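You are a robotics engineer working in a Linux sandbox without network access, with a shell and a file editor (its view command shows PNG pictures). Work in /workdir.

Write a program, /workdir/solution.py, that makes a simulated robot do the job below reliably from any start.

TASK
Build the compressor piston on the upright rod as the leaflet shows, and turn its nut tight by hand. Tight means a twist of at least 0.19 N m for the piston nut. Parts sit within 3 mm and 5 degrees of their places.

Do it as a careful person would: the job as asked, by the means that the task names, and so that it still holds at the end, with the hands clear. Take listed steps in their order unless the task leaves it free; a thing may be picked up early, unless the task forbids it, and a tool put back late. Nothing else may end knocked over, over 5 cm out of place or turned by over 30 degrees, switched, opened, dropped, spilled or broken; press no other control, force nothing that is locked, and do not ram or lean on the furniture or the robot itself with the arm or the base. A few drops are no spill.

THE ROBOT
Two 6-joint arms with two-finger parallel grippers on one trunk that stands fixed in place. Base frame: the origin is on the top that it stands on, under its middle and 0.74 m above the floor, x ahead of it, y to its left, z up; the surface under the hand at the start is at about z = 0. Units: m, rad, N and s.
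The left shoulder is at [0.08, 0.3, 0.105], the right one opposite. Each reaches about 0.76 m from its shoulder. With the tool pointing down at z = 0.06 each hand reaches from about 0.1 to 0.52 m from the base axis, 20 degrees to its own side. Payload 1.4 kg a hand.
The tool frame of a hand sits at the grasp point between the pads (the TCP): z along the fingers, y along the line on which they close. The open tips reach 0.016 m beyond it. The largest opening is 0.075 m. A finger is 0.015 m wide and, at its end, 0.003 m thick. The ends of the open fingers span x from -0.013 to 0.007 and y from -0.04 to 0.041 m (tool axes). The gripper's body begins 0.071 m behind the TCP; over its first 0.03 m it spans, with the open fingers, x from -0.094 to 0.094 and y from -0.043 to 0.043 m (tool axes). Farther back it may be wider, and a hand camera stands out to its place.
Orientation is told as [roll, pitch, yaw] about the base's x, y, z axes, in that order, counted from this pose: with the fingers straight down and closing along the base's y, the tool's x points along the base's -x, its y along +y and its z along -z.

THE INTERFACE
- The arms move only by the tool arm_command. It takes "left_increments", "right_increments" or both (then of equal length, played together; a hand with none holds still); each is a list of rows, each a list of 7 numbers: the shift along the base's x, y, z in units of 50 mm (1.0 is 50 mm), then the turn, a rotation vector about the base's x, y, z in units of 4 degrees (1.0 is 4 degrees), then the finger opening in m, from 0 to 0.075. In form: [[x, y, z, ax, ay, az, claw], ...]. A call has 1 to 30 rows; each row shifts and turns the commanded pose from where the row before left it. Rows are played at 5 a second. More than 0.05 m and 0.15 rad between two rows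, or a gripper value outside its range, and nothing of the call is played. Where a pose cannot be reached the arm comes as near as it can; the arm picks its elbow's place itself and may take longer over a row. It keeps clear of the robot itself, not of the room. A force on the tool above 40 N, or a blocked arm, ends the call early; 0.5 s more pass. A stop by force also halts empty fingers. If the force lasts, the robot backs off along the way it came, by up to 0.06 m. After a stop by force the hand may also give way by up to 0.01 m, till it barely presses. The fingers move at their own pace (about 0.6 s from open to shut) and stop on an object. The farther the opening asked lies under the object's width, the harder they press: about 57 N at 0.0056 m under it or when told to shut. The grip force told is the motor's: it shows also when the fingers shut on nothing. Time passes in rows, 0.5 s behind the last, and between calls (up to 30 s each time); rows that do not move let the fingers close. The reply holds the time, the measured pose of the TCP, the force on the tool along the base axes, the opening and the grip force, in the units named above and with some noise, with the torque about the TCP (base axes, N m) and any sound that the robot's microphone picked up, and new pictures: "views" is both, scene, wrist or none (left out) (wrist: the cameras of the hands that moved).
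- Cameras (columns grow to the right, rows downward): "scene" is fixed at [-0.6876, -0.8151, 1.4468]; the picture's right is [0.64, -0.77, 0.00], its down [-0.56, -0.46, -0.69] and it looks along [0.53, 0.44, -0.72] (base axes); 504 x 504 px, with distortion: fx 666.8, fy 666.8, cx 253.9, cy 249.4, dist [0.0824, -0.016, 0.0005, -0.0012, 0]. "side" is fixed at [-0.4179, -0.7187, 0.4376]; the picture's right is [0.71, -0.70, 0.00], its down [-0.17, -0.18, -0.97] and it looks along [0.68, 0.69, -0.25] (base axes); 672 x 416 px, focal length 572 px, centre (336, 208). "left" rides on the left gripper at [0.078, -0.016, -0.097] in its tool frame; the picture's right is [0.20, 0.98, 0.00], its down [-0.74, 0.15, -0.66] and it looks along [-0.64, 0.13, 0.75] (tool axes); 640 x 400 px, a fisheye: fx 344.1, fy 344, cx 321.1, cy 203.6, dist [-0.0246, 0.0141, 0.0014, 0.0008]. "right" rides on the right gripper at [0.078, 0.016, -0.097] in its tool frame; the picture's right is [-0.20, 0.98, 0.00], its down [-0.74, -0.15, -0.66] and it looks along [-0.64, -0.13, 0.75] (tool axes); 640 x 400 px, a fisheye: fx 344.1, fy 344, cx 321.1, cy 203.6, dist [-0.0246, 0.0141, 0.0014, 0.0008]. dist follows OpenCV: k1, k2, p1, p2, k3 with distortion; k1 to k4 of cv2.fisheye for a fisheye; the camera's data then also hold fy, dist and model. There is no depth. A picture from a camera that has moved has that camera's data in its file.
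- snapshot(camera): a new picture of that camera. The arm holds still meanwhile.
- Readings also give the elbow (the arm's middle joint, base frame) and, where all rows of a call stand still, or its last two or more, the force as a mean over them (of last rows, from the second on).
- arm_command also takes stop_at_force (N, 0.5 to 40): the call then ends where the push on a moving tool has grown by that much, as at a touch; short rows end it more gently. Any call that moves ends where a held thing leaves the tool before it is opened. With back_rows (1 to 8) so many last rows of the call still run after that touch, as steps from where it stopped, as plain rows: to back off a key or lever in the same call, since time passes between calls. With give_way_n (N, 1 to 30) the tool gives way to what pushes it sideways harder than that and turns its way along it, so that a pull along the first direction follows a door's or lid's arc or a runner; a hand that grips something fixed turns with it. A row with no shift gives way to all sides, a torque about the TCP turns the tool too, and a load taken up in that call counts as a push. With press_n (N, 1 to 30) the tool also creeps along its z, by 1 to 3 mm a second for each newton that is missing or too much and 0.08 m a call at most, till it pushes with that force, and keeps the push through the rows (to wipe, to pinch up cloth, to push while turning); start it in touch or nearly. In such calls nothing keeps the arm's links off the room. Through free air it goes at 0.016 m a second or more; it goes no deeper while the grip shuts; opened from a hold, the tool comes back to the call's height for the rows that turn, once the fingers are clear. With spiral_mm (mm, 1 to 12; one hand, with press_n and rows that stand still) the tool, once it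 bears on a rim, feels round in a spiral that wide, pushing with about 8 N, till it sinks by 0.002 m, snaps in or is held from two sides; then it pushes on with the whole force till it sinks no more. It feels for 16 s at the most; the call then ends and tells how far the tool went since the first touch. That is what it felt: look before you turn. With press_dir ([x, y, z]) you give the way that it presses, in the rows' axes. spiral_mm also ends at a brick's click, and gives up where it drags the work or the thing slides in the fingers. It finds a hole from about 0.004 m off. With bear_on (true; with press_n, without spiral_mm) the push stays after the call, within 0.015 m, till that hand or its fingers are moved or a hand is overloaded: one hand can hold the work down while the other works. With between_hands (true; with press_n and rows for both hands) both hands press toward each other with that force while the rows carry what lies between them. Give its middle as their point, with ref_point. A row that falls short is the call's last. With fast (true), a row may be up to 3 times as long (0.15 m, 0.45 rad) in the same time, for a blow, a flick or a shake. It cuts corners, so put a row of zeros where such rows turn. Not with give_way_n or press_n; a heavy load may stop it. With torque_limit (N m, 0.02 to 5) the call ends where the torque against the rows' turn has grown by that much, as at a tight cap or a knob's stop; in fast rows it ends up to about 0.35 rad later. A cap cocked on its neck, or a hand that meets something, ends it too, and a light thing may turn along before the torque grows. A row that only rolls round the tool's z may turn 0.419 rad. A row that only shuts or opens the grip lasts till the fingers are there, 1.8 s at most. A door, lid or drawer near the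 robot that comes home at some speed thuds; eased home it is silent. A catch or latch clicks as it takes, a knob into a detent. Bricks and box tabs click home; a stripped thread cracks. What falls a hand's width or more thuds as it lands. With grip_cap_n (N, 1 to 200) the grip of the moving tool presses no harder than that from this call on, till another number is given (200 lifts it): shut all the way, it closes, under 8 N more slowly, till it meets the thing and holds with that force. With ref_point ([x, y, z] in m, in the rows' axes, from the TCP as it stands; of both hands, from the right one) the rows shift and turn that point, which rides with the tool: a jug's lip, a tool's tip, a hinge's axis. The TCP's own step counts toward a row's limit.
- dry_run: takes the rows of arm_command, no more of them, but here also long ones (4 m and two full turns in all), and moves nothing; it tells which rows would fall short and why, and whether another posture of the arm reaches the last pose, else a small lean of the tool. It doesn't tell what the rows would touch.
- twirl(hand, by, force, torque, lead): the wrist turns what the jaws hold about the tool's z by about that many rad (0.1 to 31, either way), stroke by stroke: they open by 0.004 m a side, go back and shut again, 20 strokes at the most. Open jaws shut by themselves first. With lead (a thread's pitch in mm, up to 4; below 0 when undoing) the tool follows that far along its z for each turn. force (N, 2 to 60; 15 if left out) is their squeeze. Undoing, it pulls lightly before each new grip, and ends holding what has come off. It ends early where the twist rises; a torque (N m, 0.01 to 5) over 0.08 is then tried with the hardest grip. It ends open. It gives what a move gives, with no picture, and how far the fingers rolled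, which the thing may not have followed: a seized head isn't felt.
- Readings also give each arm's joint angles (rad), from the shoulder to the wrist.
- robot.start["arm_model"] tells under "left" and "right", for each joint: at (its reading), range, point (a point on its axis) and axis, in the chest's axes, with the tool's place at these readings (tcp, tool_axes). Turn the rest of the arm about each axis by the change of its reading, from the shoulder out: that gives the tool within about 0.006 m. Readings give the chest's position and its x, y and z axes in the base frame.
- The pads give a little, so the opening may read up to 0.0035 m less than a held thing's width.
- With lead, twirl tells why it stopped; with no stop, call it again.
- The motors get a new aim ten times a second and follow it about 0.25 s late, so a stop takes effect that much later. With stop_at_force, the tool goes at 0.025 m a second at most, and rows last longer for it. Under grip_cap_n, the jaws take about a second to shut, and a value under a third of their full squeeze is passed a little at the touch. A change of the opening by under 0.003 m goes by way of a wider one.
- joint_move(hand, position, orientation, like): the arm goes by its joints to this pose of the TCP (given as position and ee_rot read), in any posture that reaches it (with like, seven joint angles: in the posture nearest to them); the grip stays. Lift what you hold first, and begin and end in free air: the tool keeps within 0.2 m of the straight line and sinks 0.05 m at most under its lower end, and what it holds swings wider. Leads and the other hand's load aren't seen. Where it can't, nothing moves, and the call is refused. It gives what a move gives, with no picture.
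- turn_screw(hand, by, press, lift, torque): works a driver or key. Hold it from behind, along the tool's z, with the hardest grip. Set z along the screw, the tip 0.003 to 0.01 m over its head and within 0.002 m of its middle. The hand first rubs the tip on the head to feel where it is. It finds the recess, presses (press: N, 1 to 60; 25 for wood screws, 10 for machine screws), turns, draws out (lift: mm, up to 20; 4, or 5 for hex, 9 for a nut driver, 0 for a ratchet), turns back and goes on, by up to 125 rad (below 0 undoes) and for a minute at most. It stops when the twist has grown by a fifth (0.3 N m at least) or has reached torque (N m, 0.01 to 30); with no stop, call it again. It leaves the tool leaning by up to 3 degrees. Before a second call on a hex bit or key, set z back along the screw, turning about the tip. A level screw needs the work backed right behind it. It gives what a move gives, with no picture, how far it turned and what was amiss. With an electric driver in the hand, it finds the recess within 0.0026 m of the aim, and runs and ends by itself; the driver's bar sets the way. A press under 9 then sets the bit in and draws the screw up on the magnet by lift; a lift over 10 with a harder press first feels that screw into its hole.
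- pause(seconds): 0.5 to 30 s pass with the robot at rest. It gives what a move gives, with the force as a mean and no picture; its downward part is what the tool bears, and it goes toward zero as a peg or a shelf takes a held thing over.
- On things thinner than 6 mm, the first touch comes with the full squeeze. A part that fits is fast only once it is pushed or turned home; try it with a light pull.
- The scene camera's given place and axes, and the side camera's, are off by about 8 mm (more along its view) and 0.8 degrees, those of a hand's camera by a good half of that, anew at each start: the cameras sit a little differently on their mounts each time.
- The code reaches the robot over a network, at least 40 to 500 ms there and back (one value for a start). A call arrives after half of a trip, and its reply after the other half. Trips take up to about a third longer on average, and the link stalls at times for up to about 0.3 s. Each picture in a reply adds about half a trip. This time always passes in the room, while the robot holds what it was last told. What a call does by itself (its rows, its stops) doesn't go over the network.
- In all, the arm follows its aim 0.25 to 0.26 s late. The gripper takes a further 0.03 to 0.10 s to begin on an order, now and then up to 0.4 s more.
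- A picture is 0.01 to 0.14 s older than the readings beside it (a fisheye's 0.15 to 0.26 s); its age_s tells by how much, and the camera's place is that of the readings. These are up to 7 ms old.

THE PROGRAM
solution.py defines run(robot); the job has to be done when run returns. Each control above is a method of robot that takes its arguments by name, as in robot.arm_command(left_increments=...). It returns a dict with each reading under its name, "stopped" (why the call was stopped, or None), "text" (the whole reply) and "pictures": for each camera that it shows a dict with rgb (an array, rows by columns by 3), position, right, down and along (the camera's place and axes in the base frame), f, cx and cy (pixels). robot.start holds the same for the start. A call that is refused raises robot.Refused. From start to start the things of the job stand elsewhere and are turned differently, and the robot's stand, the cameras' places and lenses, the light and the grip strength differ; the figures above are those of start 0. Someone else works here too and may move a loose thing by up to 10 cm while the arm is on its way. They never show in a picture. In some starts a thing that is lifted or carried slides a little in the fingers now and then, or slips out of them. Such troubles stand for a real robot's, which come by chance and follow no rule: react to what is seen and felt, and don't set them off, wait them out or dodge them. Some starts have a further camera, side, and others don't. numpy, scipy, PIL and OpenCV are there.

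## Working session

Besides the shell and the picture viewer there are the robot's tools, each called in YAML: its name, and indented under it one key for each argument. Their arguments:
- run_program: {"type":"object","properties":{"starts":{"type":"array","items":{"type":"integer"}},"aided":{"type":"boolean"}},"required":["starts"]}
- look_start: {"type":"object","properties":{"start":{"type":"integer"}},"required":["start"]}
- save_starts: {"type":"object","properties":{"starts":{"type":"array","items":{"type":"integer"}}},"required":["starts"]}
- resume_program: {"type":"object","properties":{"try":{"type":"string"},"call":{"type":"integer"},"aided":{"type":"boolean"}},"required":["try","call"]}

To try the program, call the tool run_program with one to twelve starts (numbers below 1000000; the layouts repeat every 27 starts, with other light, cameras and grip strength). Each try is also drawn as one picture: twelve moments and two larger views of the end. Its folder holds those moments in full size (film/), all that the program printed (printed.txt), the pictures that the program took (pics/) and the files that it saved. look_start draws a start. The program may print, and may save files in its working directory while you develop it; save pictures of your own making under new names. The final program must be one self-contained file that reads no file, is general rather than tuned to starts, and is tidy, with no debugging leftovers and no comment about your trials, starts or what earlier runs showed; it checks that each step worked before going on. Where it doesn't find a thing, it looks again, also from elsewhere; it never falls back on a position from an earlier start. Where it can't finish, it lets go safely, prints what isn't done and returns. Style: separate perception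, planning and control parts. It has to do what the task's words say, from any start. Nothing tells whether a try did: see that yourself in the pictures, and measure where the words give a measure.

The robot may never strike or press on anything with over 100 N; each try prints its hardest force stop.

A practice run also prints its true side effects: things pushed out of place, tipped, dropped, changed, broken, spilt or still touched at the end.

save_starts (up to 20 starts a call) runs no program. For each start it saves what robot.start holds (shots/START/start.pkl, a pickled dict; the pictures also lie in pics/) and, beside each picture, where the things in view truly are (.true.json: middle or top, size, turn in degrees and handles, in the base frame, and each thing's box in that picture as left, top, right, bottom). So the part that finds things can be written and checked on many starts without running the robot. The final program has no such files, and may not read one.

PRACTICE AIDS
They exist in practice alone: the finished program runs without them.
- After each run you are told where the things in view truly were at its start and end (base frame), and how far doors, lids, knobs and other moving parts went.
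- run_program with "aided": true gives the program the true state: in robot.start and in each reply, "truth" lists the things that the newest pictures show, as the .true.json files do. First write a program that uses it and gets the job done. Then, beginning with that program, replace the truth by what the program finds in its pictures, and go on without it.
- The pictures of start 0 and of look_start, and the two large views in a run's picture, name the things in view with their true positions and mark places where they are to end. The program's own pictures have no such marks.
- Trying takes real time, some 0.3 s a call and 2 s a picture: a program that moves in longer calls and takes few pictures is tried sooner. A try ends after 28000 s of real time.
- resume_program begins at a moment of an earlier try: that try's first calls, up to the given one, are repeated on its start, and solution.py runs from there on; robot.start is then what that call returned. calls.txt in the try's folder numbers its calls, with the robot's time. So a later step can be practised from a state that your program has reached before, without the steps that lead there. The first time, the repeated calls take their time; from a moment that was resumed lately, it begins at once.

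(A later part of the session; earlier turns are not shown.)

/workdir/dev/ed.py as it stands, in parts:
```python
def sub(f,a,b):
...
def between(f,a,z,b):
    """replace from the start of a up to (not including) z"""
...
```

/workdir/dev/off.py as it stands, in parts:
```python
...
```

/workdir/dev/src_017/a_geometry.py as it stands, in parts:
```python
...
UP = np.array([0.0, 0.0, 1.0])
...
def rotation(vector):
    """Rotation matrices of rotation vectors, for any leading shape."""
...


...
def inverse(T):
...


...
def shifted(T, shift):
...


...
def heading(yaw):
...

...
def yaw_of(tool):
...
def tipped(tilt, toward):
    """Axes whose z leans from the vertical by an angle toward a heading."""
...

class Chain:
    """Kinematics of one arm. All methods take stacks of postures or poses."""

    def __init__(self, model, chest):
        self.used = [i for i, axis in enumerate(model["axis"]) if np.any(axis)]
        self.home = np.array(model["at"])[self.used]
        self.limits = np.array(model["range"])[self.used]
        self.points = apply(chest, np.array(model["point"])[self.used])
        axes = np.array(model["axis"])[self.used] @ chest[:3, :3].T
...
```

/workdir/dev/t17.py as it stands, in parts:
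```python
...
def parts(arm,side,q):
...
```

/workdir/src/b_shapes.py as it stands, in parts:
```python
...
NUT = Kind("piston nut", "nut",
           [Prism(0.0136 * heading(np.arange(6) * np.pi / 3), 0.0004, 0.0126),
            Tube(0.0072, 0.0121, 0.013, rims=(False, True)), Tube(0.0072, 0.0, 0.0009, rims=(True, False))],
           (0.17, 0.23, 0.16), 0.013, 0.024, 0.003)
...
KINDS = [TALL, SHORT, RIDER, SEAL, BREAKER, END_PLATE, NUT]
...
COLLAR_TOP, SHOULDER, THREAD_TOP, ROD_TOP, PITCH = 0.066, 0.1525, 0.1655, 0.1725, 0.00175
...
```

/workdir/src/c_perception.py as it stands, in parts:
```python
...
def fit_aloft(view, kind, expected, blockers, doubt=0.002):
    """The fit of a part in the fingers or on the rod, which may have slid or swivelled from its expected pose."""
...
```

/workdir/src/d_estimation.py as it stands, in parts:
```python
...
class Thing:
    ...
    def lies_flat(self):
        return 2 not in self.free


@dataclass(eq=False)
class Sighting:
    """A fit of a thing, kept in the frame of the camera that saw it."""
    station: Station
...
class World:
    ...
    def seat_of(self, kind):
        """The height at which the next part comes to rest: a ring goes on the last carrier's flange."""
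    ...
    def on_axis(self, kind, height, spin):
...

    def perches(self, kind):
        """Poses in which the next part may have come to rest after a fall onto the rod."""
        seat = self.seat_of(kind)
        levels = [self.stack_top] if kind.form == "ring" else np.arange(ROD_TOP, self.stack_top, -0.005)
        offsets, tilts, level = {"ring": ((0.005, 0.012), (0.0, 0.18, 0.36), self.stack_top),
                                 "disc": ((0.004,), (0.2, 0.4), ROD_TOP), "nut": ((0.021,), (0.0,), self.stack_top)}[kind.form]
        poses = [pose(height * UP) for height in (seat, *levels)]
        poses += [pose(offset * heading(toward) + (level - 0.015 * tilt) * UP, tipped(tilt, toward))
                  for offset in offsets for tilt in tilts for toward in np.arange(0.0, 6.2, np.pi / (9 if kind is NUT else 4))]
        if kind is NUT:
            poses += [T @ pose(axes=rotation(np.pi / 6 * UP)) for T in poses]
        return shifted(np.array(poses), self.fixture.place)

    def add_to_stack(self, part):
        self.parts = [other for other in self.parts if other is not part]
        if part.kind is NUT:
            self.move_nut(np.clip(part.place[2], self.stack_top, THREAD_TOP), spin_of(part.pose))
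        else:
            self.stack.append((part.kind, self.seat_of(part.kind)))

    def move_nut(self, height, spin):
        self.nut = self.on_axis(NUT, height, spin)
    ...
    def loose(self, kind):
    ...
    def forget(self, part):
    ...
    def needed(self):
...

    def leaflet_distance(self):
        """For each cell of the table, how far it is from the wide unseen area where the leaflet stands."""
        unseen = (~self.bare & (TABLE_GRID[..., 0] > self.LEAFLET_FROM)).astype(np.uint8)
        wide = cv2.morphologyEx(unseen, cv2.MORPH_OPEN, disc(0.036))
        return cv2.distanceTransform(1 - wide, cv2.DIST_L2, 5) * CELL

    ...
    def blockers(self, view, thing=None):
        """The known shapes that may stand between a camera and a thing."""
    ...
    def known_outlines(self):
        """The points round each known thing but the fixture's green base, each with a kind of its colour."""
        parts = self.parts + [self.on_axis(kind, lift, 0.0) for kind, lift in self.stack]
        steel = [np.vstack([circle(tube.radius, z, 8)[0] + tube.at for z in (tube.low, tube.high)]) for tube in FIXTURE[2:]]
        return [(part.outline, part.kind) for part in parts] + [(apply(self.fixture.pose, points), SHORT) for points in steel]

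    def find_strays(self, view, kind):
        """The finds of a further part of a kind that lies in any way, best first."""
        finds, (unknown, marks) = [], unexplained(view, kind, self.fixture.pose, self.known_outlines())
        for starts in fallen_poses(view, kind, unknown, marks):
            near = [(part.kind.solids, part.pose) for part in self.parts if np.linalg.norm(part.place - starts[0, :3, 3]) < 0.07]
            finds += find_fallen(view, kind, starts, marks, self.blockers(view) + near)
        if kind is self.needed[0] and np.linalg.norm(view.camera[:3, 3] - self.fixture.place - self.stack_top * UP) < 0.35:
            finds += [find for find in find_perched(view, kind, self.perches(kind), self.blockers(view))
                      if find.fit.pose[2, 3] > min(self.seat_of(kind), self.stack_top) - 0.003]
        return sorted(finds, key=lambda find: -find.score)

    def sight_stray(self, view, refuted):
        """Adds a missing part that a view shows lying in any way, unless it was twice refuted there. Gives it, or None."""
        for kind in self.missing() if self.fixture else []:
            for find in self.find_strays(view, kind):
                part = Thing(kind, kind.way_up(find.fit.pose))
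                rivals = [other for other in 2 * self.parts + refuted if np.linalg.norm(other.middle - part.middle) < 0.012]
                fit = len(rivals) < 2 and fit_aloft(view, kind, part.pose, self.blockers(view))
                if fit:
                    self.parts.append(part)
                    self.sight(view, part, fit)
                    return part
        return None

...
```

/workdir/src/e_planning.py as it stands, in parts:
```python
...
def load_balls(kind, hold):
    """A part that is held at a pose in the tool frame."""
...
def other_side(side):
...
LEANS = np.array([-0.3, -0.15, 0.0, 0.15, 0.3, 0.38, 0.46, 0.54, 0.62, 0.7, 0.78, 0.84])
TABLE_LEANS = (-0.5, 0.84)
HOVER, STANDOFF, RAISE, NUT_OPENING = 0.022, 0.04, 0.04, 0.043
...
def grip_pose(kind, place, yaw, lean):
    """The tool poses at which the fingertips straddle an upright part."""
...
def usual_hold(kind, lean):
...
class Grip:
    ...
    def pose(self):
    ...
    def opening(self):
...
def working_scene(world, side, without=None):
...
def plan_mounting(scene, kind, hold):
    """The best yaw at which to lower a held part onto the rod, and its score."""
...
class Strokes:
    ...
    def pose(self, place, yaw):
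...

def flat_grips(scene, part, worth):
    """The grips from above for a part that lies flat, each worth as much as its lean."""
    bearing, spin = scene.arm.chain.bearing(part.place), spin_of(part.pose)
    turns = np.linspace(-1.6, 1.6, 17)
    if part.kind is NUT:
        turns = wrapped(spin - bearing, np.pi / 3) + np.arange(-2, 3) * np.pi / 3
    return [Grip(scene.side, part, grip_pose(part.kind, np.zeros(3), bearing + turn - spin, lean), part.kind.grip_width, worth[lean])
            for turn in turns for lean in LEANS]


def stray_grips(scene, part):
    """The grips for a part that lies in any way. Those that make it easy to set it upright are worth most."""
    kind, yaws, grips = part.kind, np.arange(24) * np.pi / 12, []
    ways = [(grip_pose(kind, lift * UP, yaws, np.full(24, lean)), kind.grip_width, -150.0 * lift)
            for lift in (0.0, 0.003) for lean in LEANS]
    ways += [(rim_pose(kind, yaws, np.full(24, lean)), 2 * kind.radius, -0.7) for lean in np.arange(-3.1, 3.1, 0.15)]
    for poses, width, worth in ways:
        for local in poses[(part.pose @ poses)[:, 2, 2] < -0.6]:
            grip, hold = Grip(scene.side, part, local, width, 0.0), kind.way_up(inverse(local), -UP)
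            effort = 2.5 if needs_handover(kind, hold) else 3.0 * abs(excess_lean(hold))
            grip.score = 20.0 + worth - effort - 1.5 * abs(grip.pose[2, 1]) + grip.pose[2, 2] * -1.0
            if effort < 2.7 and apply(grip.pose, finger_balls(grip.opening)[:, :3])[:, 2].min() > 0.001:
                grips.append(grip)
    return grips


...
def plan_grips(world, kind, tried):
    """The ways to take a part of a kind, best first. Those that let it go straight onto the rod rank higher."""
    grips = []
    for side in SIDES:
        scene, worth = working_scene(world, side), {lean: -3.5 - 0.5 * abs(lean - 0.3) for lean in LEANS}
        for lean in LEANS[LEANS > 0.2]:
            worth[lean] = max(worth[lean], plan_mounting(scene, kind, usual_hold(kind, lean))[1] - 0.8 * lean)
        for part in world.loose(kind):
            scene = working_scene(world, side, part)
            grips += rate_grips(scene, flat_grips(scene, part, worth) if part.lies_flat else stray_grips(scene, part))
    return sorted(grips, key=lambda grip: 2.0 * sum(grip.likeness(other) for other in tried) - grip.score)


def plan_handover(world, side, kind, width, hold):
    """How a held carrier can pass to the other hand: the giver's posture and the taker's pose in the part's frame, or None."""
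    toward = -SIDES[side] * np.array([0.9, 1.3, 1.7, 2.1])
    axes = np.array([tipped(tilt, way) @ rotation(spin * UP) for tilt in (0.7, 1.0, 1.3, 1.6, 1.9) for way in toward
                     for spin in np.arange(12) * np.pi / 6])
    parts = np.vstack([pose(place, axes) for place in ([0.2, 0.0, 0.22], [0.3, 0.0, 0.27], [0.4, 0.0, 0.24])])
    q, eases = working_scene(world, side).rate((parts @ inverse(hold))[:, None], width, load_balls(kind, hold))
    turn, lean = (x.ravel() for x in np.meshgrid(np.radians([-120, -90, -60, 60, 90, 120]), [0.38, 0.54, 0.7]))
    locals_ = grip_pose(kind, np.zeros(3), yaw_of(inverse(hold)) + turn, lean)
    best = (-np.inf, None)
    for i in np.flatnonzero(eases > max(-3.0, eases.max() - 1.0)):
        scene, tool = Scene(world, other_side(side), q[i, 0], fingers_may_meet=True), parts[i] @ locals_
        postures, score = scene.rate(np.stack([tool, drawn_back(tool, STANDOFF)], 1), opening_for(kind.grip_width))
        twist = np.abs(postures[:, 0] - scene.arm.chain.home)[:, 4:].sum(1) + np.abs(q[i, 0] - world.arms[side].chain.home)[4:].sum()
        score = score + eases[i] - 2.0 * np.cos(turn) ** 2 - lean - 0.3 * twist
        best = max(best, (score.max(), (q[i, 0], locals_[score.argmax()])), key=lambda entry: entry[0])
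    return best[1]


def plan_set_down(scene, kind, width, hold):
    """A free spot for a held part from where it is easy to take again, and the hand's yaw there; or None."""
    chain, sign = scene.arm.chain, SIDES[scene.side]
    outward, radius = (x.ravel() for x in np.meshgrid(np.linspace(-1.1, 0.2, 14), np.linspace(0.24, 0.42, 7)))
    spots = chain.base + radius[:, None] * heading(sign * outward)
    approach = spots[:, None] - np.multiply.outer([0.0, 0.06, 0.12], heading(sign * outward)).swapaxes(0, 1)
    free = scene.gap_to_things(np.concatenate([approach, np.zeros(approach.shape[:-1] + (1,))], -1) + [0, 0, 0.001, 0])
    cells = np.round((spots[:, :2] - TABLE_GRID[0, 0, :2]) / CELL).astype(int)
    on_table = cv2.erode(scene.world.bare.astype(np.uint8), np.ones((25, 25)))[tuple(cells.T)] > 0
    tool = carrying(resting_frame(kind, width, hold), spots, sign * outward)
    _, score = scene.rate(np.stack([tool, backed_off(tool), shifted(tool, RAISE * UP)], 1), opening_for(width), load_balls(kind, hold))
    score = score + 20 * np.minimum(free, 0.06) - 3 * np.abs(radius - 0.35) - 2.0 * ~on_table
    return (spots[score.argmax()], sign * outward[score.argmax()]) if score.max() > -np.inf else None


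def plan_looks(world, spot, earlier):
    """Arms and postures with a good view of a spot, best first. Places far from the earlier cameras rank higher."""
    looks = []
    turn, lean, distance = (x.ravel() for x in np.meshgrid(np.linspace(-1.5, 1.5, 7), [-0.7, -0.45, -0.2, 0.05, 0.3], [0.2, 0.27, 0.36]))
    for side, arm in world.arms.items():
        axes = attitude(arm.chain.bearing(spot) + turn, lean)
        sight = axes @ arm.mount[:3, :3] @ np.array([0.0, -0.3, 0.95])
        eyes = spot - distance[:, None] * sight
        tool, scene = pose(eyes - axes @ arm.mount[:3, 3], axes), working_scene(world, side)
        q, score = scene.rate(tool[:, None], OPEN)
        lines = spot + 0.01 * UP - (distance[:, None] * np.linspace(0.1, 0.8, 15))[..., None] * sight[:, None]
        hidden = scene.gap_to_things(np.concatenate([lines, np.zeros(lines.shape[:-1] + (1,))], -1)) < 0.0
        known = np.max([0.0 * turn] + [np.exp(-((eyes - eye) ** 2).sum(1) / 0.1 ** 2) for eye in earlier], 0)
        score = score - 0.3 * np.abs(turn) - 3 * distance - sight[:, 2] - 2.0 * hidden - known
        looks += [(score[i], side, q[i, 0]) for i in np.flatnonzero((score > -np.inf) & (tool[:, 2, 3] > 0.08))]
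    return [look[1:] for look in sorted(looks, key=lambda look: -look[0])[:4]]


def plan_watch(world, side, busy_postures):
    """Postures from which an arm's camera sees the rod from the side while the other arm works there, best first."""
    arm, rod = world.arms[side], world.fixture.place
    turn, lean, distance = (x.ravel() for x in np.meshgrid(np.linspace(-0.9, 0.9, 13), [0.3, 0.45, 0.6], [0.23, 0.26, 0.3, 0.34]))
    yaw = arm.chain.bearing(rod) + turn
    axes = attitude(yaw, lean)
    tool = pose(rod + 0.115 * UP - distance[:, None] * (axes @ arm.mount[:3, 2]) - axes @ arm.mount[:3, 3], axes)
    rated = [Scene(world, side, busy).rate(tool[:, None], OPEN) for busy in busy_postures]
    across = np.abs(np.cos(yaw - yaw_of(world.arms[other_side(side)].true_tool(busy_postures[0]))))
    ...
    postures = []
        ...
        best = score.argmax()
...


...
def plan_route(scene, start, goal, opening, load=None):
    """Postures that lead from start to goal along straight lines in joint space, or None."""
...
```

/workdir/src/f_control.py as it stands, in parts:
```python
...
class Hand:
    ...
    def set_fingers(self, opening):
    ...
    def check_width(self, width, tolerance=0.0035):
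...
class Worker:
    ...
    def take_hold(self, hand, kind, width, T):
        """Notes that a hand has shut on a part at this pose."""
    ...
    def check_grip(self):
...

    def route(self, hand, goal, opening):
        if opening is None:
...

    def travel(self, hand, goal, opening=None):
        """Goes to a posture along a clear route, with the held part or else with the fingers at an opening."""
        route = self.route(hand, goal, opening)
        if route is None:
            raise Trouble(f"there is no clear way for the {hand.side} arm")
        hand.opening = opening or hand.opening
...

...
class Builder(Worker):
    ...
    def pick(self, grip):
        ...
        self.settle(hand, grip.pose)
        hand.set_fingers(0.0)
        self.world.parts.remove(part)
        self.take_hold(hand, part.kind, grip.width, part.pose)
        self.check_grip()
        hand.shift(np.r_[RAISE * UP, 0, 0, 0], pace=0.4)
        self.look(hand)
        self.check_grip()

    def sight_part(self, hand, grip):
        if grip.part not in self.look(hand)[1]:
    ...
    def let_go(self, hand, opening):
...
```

```bash
cd /workdir; tail -c +29001 src/f_control.py; echo ------; cat dev/log_tail.py; echo -----; cat dev/exp_flip.py; echo ----; cat dev/exp_drop.py
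```

```text
------
import pickle, time, traceback, builtins
np.set_printoptions(precision=1, suppress=True, linewidth=220)
_LOG, _TXT, _B = [], [], [None]
def _say(*a): _TXT.append(' '.join(str(x) for x in a))
def print(*a): _say('!!', *a); builtins.print(str(' '.join(map(str, a)))[:110])
class _Tap:
    def __init__(s, robot): s.robot, s.start, s.Refused = robot, robot.start, robot.Refused; _LOG.append(s.slim(robot.start, {}))
    def slim(s, r, k):
        r = dict(r, args=k); r['pictures'] = {n: dict(p, rgb=cv2.imencode('.png', p['rgb'], [cv2.IMWRITE_PNG_COMPRESSION, 1])[1]) for n, p in r.get('pictures', {}).items() if n in SIDES}; return r
    def __getattr__(s, name):
        def call(**k):
            r = getattr(s.robot, name)(**k); _LOG.append(s.slim(r, k)); return r
        return call
def _state(b, hand):
    s = '#%d t%.0f %s F%s Tz%.2f w%.1f lag%s' % (len(_LOG) - 1, b.link.reply['time_s'], hand.side[0], np.round(hand.reading('force')).astype(int), hand.reading('wrist_torque')[2], hand.reading('width') * 1000, np.round(difference(hand.read, hand.aim) * 1000).astype(int))
    if b.held and b.held.hand is hand and b.world.fixture:
        T = b.held_pose
        if np.linalg.norm(T[:2, 3] - b.world.fixture.place[:2]) < 0.02: s += ' part%s tilt%s' % ((T[:3, 3] - b.world.fixture.place) * 1000, np.degrees(T[:2, 2]))
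    return s
def _wrap(cls, name, after):
    f = getattr(cls, name)
    def g(*a, **k):
        out = f(*a, **k); after(out, *a, **k); return out
    setattr(cls, name, g)
_fit_aloft = fit_aloft
def fit_aloft(view, kind, expected, *a):
    f = _fit_aloft(view, kind, expected, *a)
    if f: _say('   aloft %s sup %.2f seen %.2f moved' % (view.station.side[0], f.support, f.seen), (f.pose[:3, 3] - expected[:3, 3]) * 1000, np.degrees(f.pose[:2, 2] - expected[:2, 2]))
    else: _say('   aloft None', view.station.side[0])
    return f
def _keep(w, view, part=None):
    if w.fixture is not None: _B.append((len(_LOG) - 1, view.station.side, view.camera.copy(), w.fixture.pose, [(k.name, z) for k, z in w.stack], part, w.arms[view.station.side].mount, [(p.kind.name, p.pose) for p in w.parts]))
def _truth(kind, T):
    ts = [t for t in _LOG[-1].get('truth', []) if t['name'] == kind.name]
    t = min(ts, key=lambda t: np.linalg.norm(t['centre'] - T[:3, 3]), default=None)
    return t and 'TRUE %s tilt %s' % ((np.array(t['centre']) - kind.height / 2 * UP) * 1000, t['tilt'])
_take_in = World.take_in
def _ti(w, view, blockers=()):
    before, n = view.camera.copy(), list(w.parts); out = _take_in(w, view, blockers); held = _B[0].held
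    ref = before[:3, 3] + 0.125 * before[:3, 2]
    _say('   view found', len(out), 'fix' * (w.fixture in out), 'shift', (apply(view.camera @ inverse(before), [ref])[0] - ref) * 1000,
         *['NEW %s %s' % (p.kind.name, p.place[:2] * 1000) for p in w.parts if p not in n], *['GONE %s %s' % (p.kind.name, p.place[:2] * 1000) for p in n if p not in w.parts])
    _keep(w, view, held and (held.kind.name, held.seen_as.copy()))
    return out
World.take_in = _ti
def _tri(T, w, views, kind, expected):
    for v in views: _keep(w, v, (kind.name, inverse(v.camera) @ (expected if T is None else T)))
    if T is not None: _say('   #%d TRI' % (len(_LOG) - 1), (T[:3, 3] - w.fixture.place) * 1000, np.degrees(T[:2, 2]), 'moved', (T[:3, 3] - expected[:3, 3]) * 1000, 'chi', np.array([(s.misfit()[0] ** 2).sum() for s in w.sightings if s.station in [v.station for v in views] and s.thing not in w.parts]), _truth(kind, T))
_wrap(World, 'triangulate', _tri)
_wrap(Hand, 'play', lambda out, hand, *a, **k: _say(' ', _state(_B[0], hand), 'pic' * ('views' in k), out or ''))
def _before(cls, name, say):
    f = getattr(cls, name)
    def g(*a, **k):
        _say(name.upper(), say(*a, **k)); return f(*a, **k)
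    setattr(cls, name, g)
_before(Builder, 'pick', lambda b, g: '%s %s at %s tilt %.0f w %.0f lean %.2f yaw %.2f score %.1f' % (g.part.kind.name, g.side, g.part.place * 1000, np.degrees(tilt_of(g.part.pose)), g.width * 1000, np.arctan2(-g.local[2, 0], -g.local[2, 2]), yaw_of(g.pose), g.score))
for _n in ('empty_hands', 'hand_over', 'receive', 'tighten', 'set_down', 'rub', 'line_up', 'slide_down', 'let_go', 'carry_over', 'survey', 'search'): _before(Builder, _n, lambda *a, **k: '')
def _save(b, kind):
    pickle.dump((b.world, {s: (h.aim, h.opening) for s, h in b.hands.items()}, len(_LOG) - 1), open('state_%d.pkl' % len(b.world.stack), 'wb')); _flush()
    return '%s after call %d' % (kind.name, len(_LOG) - 1)
def _flush(): open('dev.txt', 'w').write('\n'.join(_TXT))
_before(Builder, 'install', _save)
def _nut(b, hand, strokes):
    t = [t for t in _LOG[-1].get('truth', []) if t['name'] == NUT.name]
    return 'z %.1f spin %.0f' % (b.world.nut.place[2] * 1000, np.degrees(spin_of(b.world.nut.pose))), t and (t[0]['centre'][2] - 0.0065, t[0]['yaw'], t[0]['tilt'])
_wrap(Builder, 'grip_nut', lambda out, b, *a, **k: _say('NUT', 'yaw %.0f' % np.degrees(out), *_nut(b, *a, **k)))
_wrap(Builder, 'turn_nut', lambda out, b, hand, *a, **k: _say('    twist %.2f yaw %.1f' % (b.twist(hand), np.degrees(yaw_of(b.tool(hand))))))
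_wrap(World, 'sight_stray', lambda p, w, *a: p and _say('STRAY', p.kind.name, p.middle * 1000, 'rel', (p.place - w.fixture.place) * 1000, 'tilt %.0f' % np.degrees(tilt_of(p.pose)), _truth(p.kind, p.pose)))
_before(Worker, 'look_at', lambda b, spot: spot * 1000)
_build0 = Builder.build
def _guard(f):
    def g(*a):
        try: f(*a)
        except Exception: _say(traceback.format_exc()); raise
    return g
_ps = plan_strokes
def plan_strokes(*a): r = _ps(*a); _say('STROKES', r); return r
_RESUME = globals().get('_RESUME')
if _RESUME:
    def _build(b):
        b.world, aims, _ = pickle.load(open(_RESUME, 'rb')); names = {k.name: k for k in KINDS}
        for t in b.world.parts + [s.thing for s in b.world.sightings]:
            if t.kind: t.kind = names[t.kind.name]
        b.world.stack = [(names[k.name], z) for k, z in b.world.stack]
        if b.world.bare.shape[1] == 387: b.world.bare = np.pad(b.world.bare, ((0, 0), (40, 40)))
        for s, h in b.hands.items(): h.aim, h.opening = aims[s]
        globals().get('_AFTER', lambda b: None)(b)
        b.assemble()
    Builder.build = _build
    def _hand(h, link, side, f=Hand.__init__):
        now, link.reply = link.reply, pickle.load(open(_RESUME.rsplit('/', 1)[0] + '/start.pkl', 'rb')); f(h, link, side); link.reply = now
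    Hand.__init__ = _hand
Builder.build = _guard(Builder.build)
_init = Builder.__init__
def _bi(b, robot): _B[0] = b; _init(b, robot)
Builder.__init__ = _bi
_run = run
def run(robot):
    t0, c0 = time.time(), time.process_time()
    import sys, types; m = sys.modules[World.__module__] = types.ModuleType(World.__module__); m.__dict__.update(globals())
    pickle.dump(pickle.load(open(_RESUME.rsplit('/', 1)[0] + '/start.pkl', 'rb')) if _RESUME else robot.start, open('start.pkl', 'wb'))
    try: _run(_Tap(robot))
    except Exception: print(traceback.format_exc()[-100:]); _say(traceback.format_exc())
    b = _B[0]
    builtins.print('built', b.world and len(b.world.stack), 'sim %.0f real %.0f cpu %.0f calls %d' % (b.link.reply['time_s'], time.time() - t0, time.process_time() - c0, len(_LOG)))
    open('dev.txt', 'w').write('\n'.join(_TXT)); pickle.dump(_LOG, open('log.pkl', 'wb')); pickle.dump(_B[1:], open('views.pkl', 'wb'))
-----
def _lose(b):
    w = b.world; p = w.parts[-1]
    for q in list(w.parts):
        if np.linalg.norm(q.place - _SPOT[0]) < 0.04: w.forget(q)
    w.last_loss = _SPOT[0] + [0.04, -0.03, 0.1]; b.tried_grips = []
    for h in b.hands.values(): b.park(h)
_SPOT = [None]
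_psd = plan_set_down
def plan_set_down(*a):
    r = _psd(*a); _SPOT[0] = r and r[0]; return r
def _flip(b, kind):
    _say('==== FLIP', kind.name)
    b.fetch(kind); H = kind.height
    V = replace(kind, grip_width=0.05, grip_height=H - 0.008, solids=[replace(s, low=H - s.high, high=H - s.low, rims=s.rims[::-1], mouths=s.mouths[::-1]) for s in kind.solids])
    b.held.kind = V; b.held.seen_as = b.held.seen_as @ kind.flip
    b.hand_over(); b.set_down(); _lose(b)
def _side(b, kind):
    _say('==== SIDE', kind.name)
    global LEANS, excess_lean
    keep, LEANS = LEANS, LEANS[-2:]
    try: b.pick(plan_grips(b.world, kind, [])[0])
    finally: LEANS = keep
    keep = excess_lean; calls = [0]
    def excess_lean(hold):
        calls[0] += 1
        return 0.0 if calls[0] % 2 else np.arctan2(-hold[0, 2], -hold[2, 2]) + 0.55
    try: b.set_down()
    finally: excess_lean = keep
    _lose(b)
def _recover(b, kind):
    _say('==== RECOVER', kind.name)
    w = b.world; b.search(lambda: not w.missing(), w.from_last_loss)
    while any(not p.lies_flat for p in w.loose(kind)):
        try: b.fetch(kind)
        except Trouble as t: print(t)
        b.empty_hands(); b.search(lambda: not w.missing(), w.from_last_loss)
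        if len(b.tried_grips) > 3: break
def _assemble(b):
    w = b.world
    for step in (lambda: _flip(b, TALL), lambda: b.search(lambda: not w.missing(), w.from_last_loss), lambda: b.install(TALL), lambda: b.install(RIDER),
                 lambda: _flip(b, SHORT), lambda: b.search(lambda: not w.missing(), w.from_last_loss), lambda: b.install(SHORT),
                 lambda: _side(b, NUT), lambda: _recover(b, NUT), lambda: _side(b, TALL), lambda: _recover(b, TALL)):
        try: step()
        except Trouble as t:
            print('EXP', t); b.empty_hands()
        _flush()
Builder.assemble = _assemble
----
def _drop(b, rng):
    hand, kind = b.held.hand, b.held.kind
    yaw = plan_mounting(b.scene(hand), kind, b.hold)[0]
    route = b.route(hand, b.posture_for(hand, b.over_rod(ROD_TOP + HOVER, yaw)), None)
    if route is None: raise Trouble('no route')
    path = [hand.joints]
    for q in route:
        tools = hand.chain.forward(np.linspace(path[-1], q, 21))[0]
        count = hand.rows_needed(20 * np.abs(difference(tools[1:], tools[:-1])).max(0))
        path += list(np.linspace(path[-1], q, count + 1)[1:])
    k = int(rng.integers(len(path) // 3, len(path) + 1)); rows = []; hold = b.hold
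    at = (b.arm(hand).true_tool(path[max(0, min(k, len(path) - 1))]) @ hold)[:3, 3]
    for i, T in enumerate(list(hand.chain.forward(np.array(path[1:]))[0]) + [None] * 2):
        if i >= k: hand.opening = min(OPEN, kind.grip_width + 0.003)
        rows += hand.rows_to(hand.aim if T is None else T, 1)
    b.link.play({hand.side: rows}); b.held = None; hand.move([], rest=8)
    return at, '%d/%d' % (k, len(path) - 1)
def _true_stray(b, kind):
    known = [p.place + p.kind.height / 2 * UP for p in b.world.loose(kind)] + [b.world.fixture.place + (z + k.height / 2) * UP for k, z in b.world.stack if k is kind] + _LEFT.get(kind.name, [])
    ts = [t for t in b.link.robot.snapshot(camera='scene').get('truth', []) if t['name'] == kind.name]
    for p in known:
        near = min(ts, key=lambda t: np.linalg.norm((t['centre'] - p) * [1, 1, 3]), default=None)
        if near and np.linalg.norm((near['centre'] - p) * [1, 1, 3]) < 0.03: ts.remove(near)
    return ts[0] if ts else None
_LEFT = {}
def _assemble(b):
    w = b.world; rng = np.random.default_rng(int(abs(w.fixture.place[0]) * 1e7)); t0 = time.time()
    while time.time() - t0 < 1100 and w.parts:
        nxt = LEAFLET_ORDER[len(w.stack)]
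        try:
            if w.loose(nxt) and nxt is not NUT and rng.random() < 0.3:
                b.fetch(nxt); b.put_on(); continue
            kind = w.parts[rng.integers(len(w.parts))].kind
            b.fetch(kind); b.failed_grips = []
            at, when = _drop(b, rng)
            for h in b.hands.values(): b.park(h)
            t = _true_stray(b, kind); n = len(w.loose(kind)); first = len(_LOG)
            if t:
                for aside in ([0, 0, 0], [0.06, 0.05, 0], [-0.03, -0.07, 0]):
                    plan = plan_look(w, np.array(t['centre']) * [1, 1, 0] + aside)
                    if plan and len(w.loose(kind)) == n:
                        h = b.hands[plan[0]]; b.take_turn(h); b.travel(h, plan[1], OPEN); b.look(h)
                if len(w.loose(kind)) == n: _LEFT.setdefault(kind.name, []).append(np.array(t['centre']))
            _say('DROP', kind.name, '|', when, 'stack', len(w.stack), 'at', (at - w.fixture.place) * 1000, '->', t and ((inverse(w.fixture.pose) @ np.r_[t['centre'], 1])[:3] * 1000, t['tilt']), 'found' * (len(w.loose(kind)) > n), 'calls', first, len(_LOG)); _flush()
        except Trouble as trouble:
            _say('TROUBLE', trouble)
            try: b.empty_hands()
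            except Trouble: pass
Builder.assemble = _assemble
```

```bash
cd /workdir; cat dev/ed.py dev/t33.py dev/t22.py dev/t32.py dev/build.py; grep -n "SIDE" -A25 runs/019_start6/dev.txt | cut -c1-200 | head -80
```

```text
def sub(f,a,b):
    f='/workdir/src/'+{'a':'a_geometry','b':'b_shapes','c':'c_perception','d':'d_estimation','e':'e_planning','f':'f_control'}.get(f,f)+'.py'
    s=open(f).read(); assert s.count(a)==1,(f,a,s.count(a)); open(f,'w').write(s.replace(a,b))
def between(f,a,z,b):
    """replace from the start of a up to (not including) z"""
    f='/workdir/src/'+{'a':'a_geometry','b':'b_shapes','c':'c_perception','d':'d_estimation','e':'e_planning','f':'f_control'}.get(f,f)+'.py'
    s=open(f).read(); assert s.count(a)==1,(f,a,s.count(a)); i=s.index(a); j=s.index(z,i) if z else len(s); open(f,'w').write(s[:i]+b+s[j:])
from t22 import *
w=load_state('runs/017_start6/state_2.pkl')
for kind,width in ((NUT,0.028),(TALL,0.05),(RIDER,0.052)):
  for lam in (-1.3,-0.9,0.3,1.2,1.5):
    hold=inverse(rim_pose(kind,0.0,lam)); rest=resting_frame(kind,width,hold); sc=working_scene(w,'right')
    tool=carrying(rest,np.array([0.35,-0.3,0]),0.0)
    print(kind.name,lam,'excess %.2f'%excess_lean(hold),'tool',tool[:3,3],tool[:3,2],'part up',(tool@hold)[:3,2],plan_set_down(sc,kind,width,hold))
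sc=working_scene(w,'right'); w.parts=[]; sc=working_scene(w,'right')
for lean in (-0.55,-0.5,-0.45,-0.4,-0.3):
    row=[]
    for r in (0.18,0.21,0.24,0.27,0.3,0.36,0.42):
        tool=pose([0.06+r,-0.3,0.02],attitude(0.0,lean)); q,room=sc.arm.solve(np.stack([tool,backed_off(tool),shifted(tool,RAISE*UP)]))
        row.append('%5.2f/%3.0f'%(room.min(),sc.clearance(q,0.05).min()*1000))
    print(lean,*row)
from off import *
def load_state(f):
    w=pickle.load(open(f,'rb'))[0]
    for t in w.parts+[s.thing for s in w.sightings]:
        if t.kind: t.kind=BYNAME[t.kind.name]
    w.stack=[(BYNAME[k.name],z) for k,z in w.stack]
    if w.bare.shape[1]==387: w.bare=np.pad(w.bare,((0,0),(40,40)))
    return w
if __name__=='__main__':
    w=load_state('runs/015_start1/state_10.pkl')
    print(w.fixture.place,[(p.kind.name,p.place) for p in w.parts])
    part=w.loose(END_PLATE)[0]
    for side in SIDES:
        sc=working_scene(w,side,part); b=sc.arm.chain.bearing(part.place); print(side,sc.arm.chain.radius(part.place))
        for lean in (-0.45,-0.3,-0.15,0,0.15,0.3,0.46,0.62,0.78):
            row=[]
            for turn in np.linspace(-1.6,1.6,9):
                tool=grip_pose(END_PLATE,part.place,b+turn,lean)
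                q,room=sc.arm.solve(np.stack([tool,backed_off(tool),shifted(tool,RAISE*UP)]))
                g=sc.clearance(q,opening_for(END_PLATE)).min() if room.min()>-1 else np.nan
                row.append('%5.2f/%4.0f'%(room.min(),g*1000))
            print('%5.2f'%lean,*row)
from t22 import *
import solution
w=load_state('runs/017_start8/state_6.pkl')
for kind in (SHORT,TALL):
  for side in SIDES:
    for lean in (-0.5,0,0.4,0.8,1.4,-1.4):
        local=rim_pose(kind,0.3,np.pi+lean); hold=inverse(local); t0=time.time()
        p=plan_handover(w,side,kind,0.05,hold)
        if p is None: print(kind.name,side,lean,None); continue
        q,loc=p; T=w.arms[side].true_tool(q)@hold; q2,room=w.arms[other_side(side)].solve(T@loc)
        sc=Scene(w,other_side(side),q,fingers_may_meet=True)
        print(kind.name[:5],side[0],lean,'%.0fs'%(time.time()-t0),T[:3,3],T[:3,2],q,q2,'%.2f'%room,'lean %.2f turn %.0f'%(np.arctan2(-inverse(loc)[0,2],-inverse(loc)[2,2]),np.degrees(wrapped(yaw_of(loc)-yaw_of(local)))),sc.gaps(q2[None],0.059).ravel()*1000,flush=True)
  break
import glob,sys
src=''.join(open(f).read() for f in sorted(glob.glob('/workdir/src/*.py')))
tail=''.join(("_RESUME = '/workdir/%s'\n"%f) if f.endswith('.pkl') else open(f).read() for f in sys.argv[1:])
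open('/workdir/solution.py','w').write(src.rstrip('\n')+'\n'+('\n\n'+tail if tail else ''))
358:==== SIDE piston nut
359-PICK piston nut right at [ 401.1 -225.7    0. ] tilt 0 w 24 lean 0.78 yaw 0.00 score -0.6
360-  #221 t506 l F[0 1 0] Tz0.03 w74.9 lag[ 0 -3 -1 -4  1 -6]  
361-  #222 t508 r F[1 0 0] Tz0.01 w43.0 lag[ 1  2  1 -1 -8  9]  
362-  #223 t509 r F[0 0 0] Tz0.03 w43.0 lag[ 1  2  1 -2 -8 10] pic 
363-   view found 4 fix shift [0.  1.3 0. ]
364-  #224 t512 r F[0 0 0] Tz0.00 w43.0 lag[-1  1  1 -2 -3  8]  
365-  #225 t512 r F[-1  0  0] Tz-0.01 w43.0 lag[ 0  1  1 -3  0  7]  
366-  #226 t514 r F[0 1 1] Tz0.03 w43.0 lag[ 0  1  1 -3  0  7] pic 
367-   view found 2  shift [-0.5 -0.4  0.3]
368-  #227 t516 r F[0 0 1] Tz-0.02 w43.0 lag[-1  0  1 -1  2 -2]  
369-  #228 t517 r F[0 1 1] Tz-0.01 w22.9 lag[0 0 1 1 0 0]  
370-  #229 t518 r F[ 0  0 -1] Tz0.02 w22.9 lag[-4  0 -5 -3 12  3]  
371-  #230 t519 r F[1 1 0] Tz0.01 w22.9 lag[-3  0 -5 -4 11  2] pic 
372-   aloft r sup 0.89 seen 0.67 moved [-2.5  0.1  0.1] [ 2.7 -0.6]
373-   view found 2  shift [ 0.2 -1.1 -0.3]
374-SET_DOWN 
375-!! EXP there is no free spot for it
376-EMPTY_HANDS 
377-SET_DOWN 
378-  #231 t522 r F[-1 -1  0] Tz-0.02 w22.9 lag[-3  1 -2  1  8  3]  
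379-  #232 t523 r F[-1  0  0] Tz0.01 w22.9 lag[-3  1 -2  1  7  1] pic 
380-   aloft r sup 0.87 seen 0.68 moved [-0.5 -0.3 -0.1] [1.2 0.4]
381-   view found 1  shift [0.  0.4 0.1]
382-  #233 t525 r F[1 0 0] Tz-0.02 w22.9 lag[-2  0 -2 -1  6 -1]  
383-  #234 t526 r F[1 0 0] Tz0.01 w22.9 lag[-2  1 -2 -3  5 -2]  
--
392:==== SIDE tall carrier
393-PICK tall carrier right at [430.1 -98.6   0. ] tilt 0 w 40 lean 0.78 yaw 0.50 score -0.6
394-  #239 t534 r F[-1  0 -1] Tz-0.02 w59.3 lag[-2 -3 -3  3 -8 -2]  
395-  #240 t535 r F[ 0 -1  0] Tz0.00 w59.3 lag[-2 -3 -3  3 -6 -2] pic 
396-   view found 4 fix shift [ 0.9 -1.1  0. ]
397-  #241 t538 r F[-1  0  0] Tz0.05 w59.3 lag[-3 -2 -2 -2 -2  4]  
398-  #242 t539 r F[0 0 1] Tz0.01 w59.3 lag[-1  1  1  2 -8  4]  
399-  #243 t540 r F[0 0 2] Tz0.01 w59.3 lag[ -1   1   1   3 -10   4] pic 
400-   view found 4 fix shift [-0.2 -0.1 -0.3]
401-  #244 t542 r F[-2 -2  0] Tz0.01 w59.3 lag[-2  2  0  2 -7  5]  
402-  #245 t543 r F[ 0  1 -1] Tz-0.02 w59.3 lag[-3  1 -2  0 -4  4]  
403-  #246 t544 r F[ 0 -1  0] Tz0.00 w59.3 lag[-1  1 -1  1 -4  2]  
404-  #247 t545 r F[1 0 0] Tz0.02 w59.3 lag[-1  1  0  0 -4  3]  
405-  #248 t546 r F[0 1 0] Tz0.00 w59.3 lag[ 0  1  0 -1 -3  3]  
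406-  #249 t548 r F[0 1 0] Tz0.02 w38.5 lag[ 0  1  0  3 -7  2]  
407-  #250 t549 r F[-1 -2 -2] Tz-0.01 w38.5 lag[ -5  -2  -9 -13  20   3]  
408-  #251 t550 r F[-1  0 -1] Tz0.04 w38.5 lag[ -5  -2  -9 -13  20   3] pic 
409-   aloft r sup 0.86 seen 0.85 moved [-0.5 -0.1  0.4] [ 0.3 -0.5]
410-   view found 3 fix shift [-0.3  1.1 -0.3]
411-SET_DOWN 
412-!! EXP there is no free spot for it
413-EMPTY_HANDS 
414-SET_DOWN 
415-  #252 t553 r F[ 2  1 -1] Tz0.01 w38.5 lag[-1 -1 -6 -5 17  3]  
416-  #253 t554 r F[ 1  0 -1] Tz0.01 w38.5 lag[-1 -1 -6 -5 19  3] pic 
417-   aloft r sup 0.90 seen 0.85 moved [-0.1 -0.  -0. ] [0.2 0.1]
```

```bash
cd /workdir; export OMP_NUM_THREADS=1; PYTHONPATH=dev:$PYTHONPATH python - <<'E'
from ed import *
# 1 surplus parts
sub('d','''    def leaflet_distance(self):''','''    def sure_parts(self):
        """The loose parts but for the latest finds of a kind that has too many: those may be something else."""
        return [part for kind in KINDS for part in self.loose(kind)[:self.needed.count(kind)]]

    def leaflet_distance(self):''')
sub('d','''        parts = self.parts + [self.on_axis(kind, lift, 0.0) for kind, lift in self.stack]''','''        parts = self.sure_parts() + [self.on_axis(kind, lift, 0.0) for kind, lift in self.stack]''')
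sub('d','''            near = [(part.kind.solids, part.pose) for part in self.parts if np.linalg.norm(part.place - starts[0, :3, 3]) < 0.07]
''','''            near = [(part.kind.solids, part.pose) for part in self.sure_parts()
                    if np.linalg.norm(part.place - starts[0, :3, 3]) < 0.07]
''')
sub('d','''                rivals = [other for other in 2 * self.parts + refuted if np.linalg.norm(other.middle - part.middle) < 0.012]
                fit = len(rivals) < 2 and fit_aloft(view, kind, part.pose, self.blockers(view))
                if fit:
                    self.parts.append(part)
''','''                if part.overlapping(self.sure_parts()) or len(part.overlapping(refuted)) > 1:
                    continue
                fit = fit_aloft(view, kind, part.pose, self.blockers(view))
                if fit:
                    self.parts = [other for other in self.parts if not part.overlapping([other])] + [part]
''')
sub('d','''        return 2 not in self.free

''','''        return 2 not in self.free

    def overlapping(self, parts):
        return [other for other in parts if np.linalg.norm(other.middle - self.middle) < 0.012]

''')
between('d','''    def perches(self, kind):''','''    def add_to_stack''','''    def perches(self, kind):
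        """Poses in which the next part may have come to rest after a fall onto the rod."""
        top, around = self.stack_top, np.arange(8) * np.pi / 4

        def askew(level, offsets, tilts, headings):
            return [pose(offset * heading(toward) + (level - 0.015 * tilt) * UP, tipped(tilt, toward))
                    for offset in offsets for tilt in tilts for toward in headings]

        poses = [pose(self.seat_of(kind) * UP)]
        if kind.form == "ring":
            poses += [pose(top * UP)] + askew(top, (0.005, 0.012), (0.0, 0.18, 0.36), around)
        else:
            poses += [pose(height * UP) for height in np.arange(ROD_TOP, top, -0.005)]
        if kind.form == "disc":
            poses += askew(ROD_TOP, (0.004,), (0.2, 0.4), around)
        if kind is NUT:
            poses += askew(top, (0.021,), (0.0,), np.arange(18) * np.pi / 9)
            poses += [T @ pose(axes=rotation(np.pi / 6 * UP)) for T in poses]
        return shifted(np.array(poses), self.fixture.place)

''')
# 2 set down
sub('e','TABLE_LEANS = (-0.5, 0.84)','TABLE_LEANS = (-0.35, 0.84)')
sub('e','np.linspace(0.24, 0.42, 7)','np.linspace(0.21, 0.42, 8)')
# 3 lean worth
sub('e','''def flat_grips(scene''','''def lean_worth(world, side, kind):
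    """What each lean of a grip is worth: most if it lets the part go straight onto the rod with ease."""
    scene, worth = working_scene(world, side), {lean: -3.5 - 0.5 * abs(lean - 0.3) for lean in LEANS}
    for lean in LEANS[LEANS > 0.2]:
        worth[lean] = max(worth[lean], plan_mounting(scene, kind, usual_hold(kind, lean))[1] - 0.8 * lean)
    return worth


def flat_grips(scene''')
sub('e','''        scene, worth = working_scene(world, side), {lean: -3.5 - 0.5 * abs(lean - 0.3) for lean in LEANS}
        for lean in LEANS[LEANS > 0.2]:
            worth[lean] = max(worth[lean], plan_mounting(scene, kind, usual_hold(kind, lean))[1] - 0.8 * lean)
        for part''','''        worth = lean_worth(world, side, kind)
        for part''')
sub('e','''    turn, lean = (x.ravel() for x in np.meshgrid(np.radians([-120, -90, -60, 60, 90, 120]), [0.38, 0.54, 0.7]))
    locals_ = grip_pose(kind, np.zeros(3), yaw_of(inverse(hold)) + turn, lean)
    best = (-np.inf, None)
''','''    turn, lean = combinations(np.radians([-120, -90, -60, 60, 90, 120]), LEANS[5::2])
    takes = grip_pose(kind, np.zeros(3), yaw_of(inverse(hold)) + turn, lean)
    worth = np.array([*map(lean_worth(world, other_side(side), kind).get, lean)])
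    best = (-np.inf, None)
''')
sub('e','parts[i] @ locals_','parts[i] @ takes')
sub('e','''- 2.0 * np.cos(turn) ** 2 - lean - 0.3 * twist''','''- 2.0 * np.cos(turn) ** 2 + 0.5 * worth - 0.6 * lean - 0.3 * twist''')
sub('e','locals_[score.argmax()]','takes[score.argmax()]')
sub('e','''(x.ravel() for x in np.meshgrid(np.linspace(-1.1, 0.2, 14), np.linspace(0.21, 0.42, 8)))''','''combinations(np.linspace(-1.1, 0.2, 14), np.linspace(0.21, 0.42, 8))''')
sub('e','''(x.ravel() for x in np.meshgrid(np.linspace(-1.5, 1.5, 7), [-0.7, -0.45, -0.2, 0.05, 0.3], [0.2, 0.27, 0.36]))''','''combinations(np.linspace(-1.5, 1.5, 7), [-0.7, -0.45, -0.2, 0.05, 0.3], [0.2, 0.27, 0.36])''')
sub('e','''(x.ravel() for x in np.meshgrid(np.linspace(-0.9, 0.9, 13), [0.3, 0.45, 0.6], [0.23, 0.26, 0.3, 0.34]))''','''combinations(np.linspace(-0.9, 0.9, 13), [0.3, 0.45, 0.6], [0.23, 0.26, 0.3, 0.34])''')
sub('a','''class Chain:''','''def combinations(*values):
    """One flat array for each list of values; together they run through all combinations."""
    return [grid.ravel() for grid in np.meshgrid(*values)]


class Chain:''')
sub('e',''' - 1.5 * abs(grip.pose[2, 1]) + grip.pose[2, 2] * -1.0''',''' - 1.5 * abs(grip.pose[2, 1]) - grip.pose[2, 2]''')
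# 4 pick check
sub('f','''        hand.set_fingers(0.0)
        self.world.parts.remove(part)
        self.take_hold(hand, part.kind, grip.width, part.pose)
        self.check_grip()
''','''        hand.set_fingers(0.0)
        self.world.forget(part)
        try:
            hand.check_width(grip.width)
        except Trouble:
            self.let_go(hand, grip.opening)
            raise
        self.take_hold(hand, part.kind, grip.width, part.pose)
''')
between('f','''    def route(self, hand''','''        if route is None''','''    def travel(self, hand, goal, opening=None):
        """Goes to a posture along a clear route, with the held part or else with the fingers at an opening."""
        width, load = (opening, None) if opening else (self.held.width, load_balls(self.held.kind, self.hold))
        route = plan_route(self.scene(hand), hand.joints, goal, width, load)
''')
E
python dev/build.py; cd dev; time python t32.py | cut -c1-220; cd ..; PYTHONPATH=dev:$PYTHONPATH python dev/t33.py | cut -c1-200
```

```text
piston nut -1.3 excess -0.95 tool [ 0.35 -0.3   0.02] [-0.34  0.   -0.94] part up [-0.81  0.    0.58] (array([ 0.3 , -0.35,  0.  ]), np.float64(-0.2))
piston nut -0.9 excess -0.55 tool [ 0.35 -0.3   0.02] [-0.34  0.   -0.94] part up [-0.52  0.    0.85] (array([ 0.3 , -0.35,  0.  ]), np.float64(-0.2))
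piston nut 0.3 excess 0.00 tool [ 0.35 -0.3   0.02] [ 0.3   0.   -0.96] part up [0. 0. 1.] (array([ 0.42, -0.3 ,  0.  ]), np.float64(-0.0))
piston nut 1.2 excess 0.36 tool [ 0.34 -0.3   0.02] [ 0.74  0.   -0.67] part up [0.35 0.   0.94] (array([ 0.42, -0.3 ,  0.  ]), np.float64(-0.0))
piston nut 1.5 excess 0.66 tool [ 0.34 -0.3   0.02] [ 0.74  0.   -0.67] part up [0.61 0.   0.79] (array([ 0.42, -0.3 ,  0.  ]), np.float64(-0.0))
tall carrier -1.3 excess -0.95 tool [ 0.36 -0.3   0.03] [-0.34  0.   -0.94] part up [-0.81  0.    0.58] (array([ 0.3 , -0.35,  0.  ]), np.float64(-0.2))
tall carrier -0.9 excess -0.55 tool [ 0.36 -0.3   0.03] [-0.34  0.   -0.94] part up [-0.52  0.    0.85] (array([ 0.3 , -0.35,  0.  ]), np.float64(-0.2))
tall carrier 0.3 excess 0.00 tool [ 0.35 -0.3   0.02] [ 0.3   0.   -0.96] part up [0. 0. 1.] (array([ 0.42, -0.3 ,  0.  ]), np.float64(-0.0))
tall carrier 1.2 excess 0.36 tool [ 0.34 -0.3   0.02] [ 0.74  0.   -0.67] part up [0.35 0.   0.94] (array([ 0.42, -0.3 ,  0.  ]), np.float64(-0.0))
tall carrier 1.5 excess 0.66 tool [ 0.34 -0.3   0.02] [ 0.74  0.   -0.67] part up [0.61 0.   0.79] (array([ 0.42, -0.3 ,  0.  ]), np.float64(-0.0))
rider band -1.3 excess -0.95 tool [ 0.35 -0.3   0.03] [-0.34  0.   -0.94] part up [-0.81  0.    0.58] (array([ 0.3 , -0.35,  0.  ]), np.float64(-0.2))
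rider band -0.9 excess -0.55 tool [ 0.35 -0.3   0.03] [-0.34  0.   -0.94] part up [-0.52  0.    0.85] (array([ 0.3 , -0.35,  0.  ]), np.float64(-0.2))
rider band 0.3 excess 0.00 tool [ 0.35 -0.3   0.02] [ 0.3   0.   -0.96] part up [0. 0. 1.] (array([ 0.42, -0.3 ,  0.  ]), np.float64(-0.0))
rider band 1.2 excess 0.36 tool [ 0.34 -0.3   0.02] [ 0.74  0.   -0.67] part up [0.35 0.   0.94] (array([ 0.42, -0.3 ,  0.  ]), np.float64(-0.0))
rider band 1.5 excess 0.66 tool [ 0.34 -0.3   0.03] [ 0.74  0.   -0.67] part up [0.61 0.   0.79] (array([ 0.42, -0.3 ,  0.  ]), np.float64(-0.0))
-0.55  0.11/ 26  0.06/ 36 -0.00/ 36 -0.08/ 36 -0.18/ 36 -1.00/ 36 -1.00/ 24
-0.5  0.14/ 26  0.10/ 40  0.04/ 41 -0.03/ 41 -0.12/ 41 -1.00/ 41 -1.00/ 30
-0.45  0.18/ 24  0.14/ 41  0.09/ 46  0.02/ 46 -0.06/ 46 -0.39/ 46 -1.00/ 36
-0.4  0.21/ 23  0.18/ 42  0.13/ 51  0.07/ 51 -0.01/ 51 -0.28/ 51 -1.00/ 42
-0.3  0.28/ 20  0.26/ 40  0.22/ 58  0.17/ 62  0.11/ 62 -0.10/ 62 -1.00/ 56Traceback (most recent call last):
  File "/workdir/dev/t32.py", line 3, in <module>
    w=load_state('runs/017_start8/state_6.pkl')
  File "/workdir/dev/t22.py", line 3, in load_state
    w=pickle.load(open(f,'rb'))[0]
                  ~~~~^^^^^^^^
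FileNotFoundError: [Errno 2] No such file or directory: 'runs/017_start8/state_6.pkl'

real	0m1.724s
user	0m0.860s
sys	0m0.332s
```

```bash
cd /workdir; export OMP_NUM_THREADS=1; time PYTHONPATH=dev:$PYTHONPATH python dev/t32.py | cut -c1-220
```

```text
short l -0.5 10s [0.3  0.   0.27] [ 0.17 -0.62  0.76] [ 0.84 -0.3   2.74 -1.3   1.44 -0.35] [0.56 0.03 1.38 0.98 0.85 0.14] 0.56 lean 0.38 turn 90 [88.58 44.19]
short l 0 7s [ 0.3  -0.    0.27] [ 0.6  -0.75  0.27] [ 0.79 -0.44  2.65 -0.92  1.49  0.36] [0.39 0.12 1.54 0.89 0.46 0.8 ] 0.43 lean 0.54 turn 90 [72.54 59.82]
short l 0.4 5s [0.3  0.   0.27] [-0.5  -0.86 -0.03] [0.41 0.13 1.72 0.73 0.36 1.23] [ 0.81 -0.5   2.75 -1.03  1.58  0.79] 0.30 lean 0.38 turn -90 [56.36 56.65]
short l 0.8 3s [ 0.3  -0.    0.27] [-0.12 -0.96  0.27] [ 0.69 -0.37  2.67 -0.86  1.39  1.81] [ 0.46 -0.37  2.43 -0.72  0.61  0.26] 0.57 lean 0.38 turn -90 [64.5  43.26]
short l 1.4 2s [ 0.3  -0.    0.27] [-0.49 -0.83  0.27] [ 0.8  -0.53  2.47 -0.21  1.64  1.85] [ 0.76 -0.6   2.52 -0.49  1.34  0.25] 0.54 lean 0.38 turn -90 [86.33 27.4 ]
short l -1.4 6s [0.4  0.   0.24] [-0.33 -0.56  0.76] [ 0.75 -0.19  2.34 -0.58  1.54 -0.72] [ 0.58 -0.04  1.67  0.43  1.22 -0.  ] 1.11 lean 0.38 turn 90 [61.55 12.76]
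short r -0.5 9s [0.3  0.   0.27] [0.17 0.62 0.76] [ 0.81 -0.33  2.74 -1.3   1.32 -0.21] [ 0.56 -0.13  1.63  0.73  0.98  0.27] 0.81 lean 0.54 turn -90 [109.59  43.77]
short r 0 7s [0.3  0.   0.27] [0.6  0.75 0.27] [ 0.89 -0.47  2.65 -0.92  1.54 -0.05] [0.37 0.04 1.8  0.38 0.33 0.69] 0.29 lean 0.54 turn -90 [91.19 58.69]
short r 0.4 6s [0.3  0.   0.27] [ 0.62  0.78 -0.03] [ 0.94 -0.4   2.71 -1.11  1.75  0.42] [0.36 0.1  1.81 0.48 0.28 1.12] 0.24 lean 0.54 turn -90 [91.63 58.15]
short r 0.8 4s [ 0.4  -0.    0.24] [-0.49  0.83  0.27] [0.32 0.26 1.71 0.35 0.43 1.66] [ 0.62 -0.2   2.48 -0.82  1.56  0.74] 0.57 lean 0.54 turn 90 [71.72 44.15]
short r 1.4 2s [ 0.3  -0.    0.27] [-0.49  0.83  0.27] [ 0.9  -0.28  2.77 -1.23  1.81  1.76] [ 0.67 -0.5   2.65 -0.88  1.12 -0.14] 0.40 lean 0.54 turn 90 [105.82  30.61]
short r -1.4 7s [0.3  0.   0.27] [-0.33  0.56  0.76] [ 1.03 -0.52  2.37 -0.27  1.71 -0.63] [ 0.83 -0.41  1.97  0.35  1.53  0.14] 1.08 lean 0.54 turn -90 [111.33  17.95]
real	1m9.576s
user	1m8.688s
sys	0m0.565s
```

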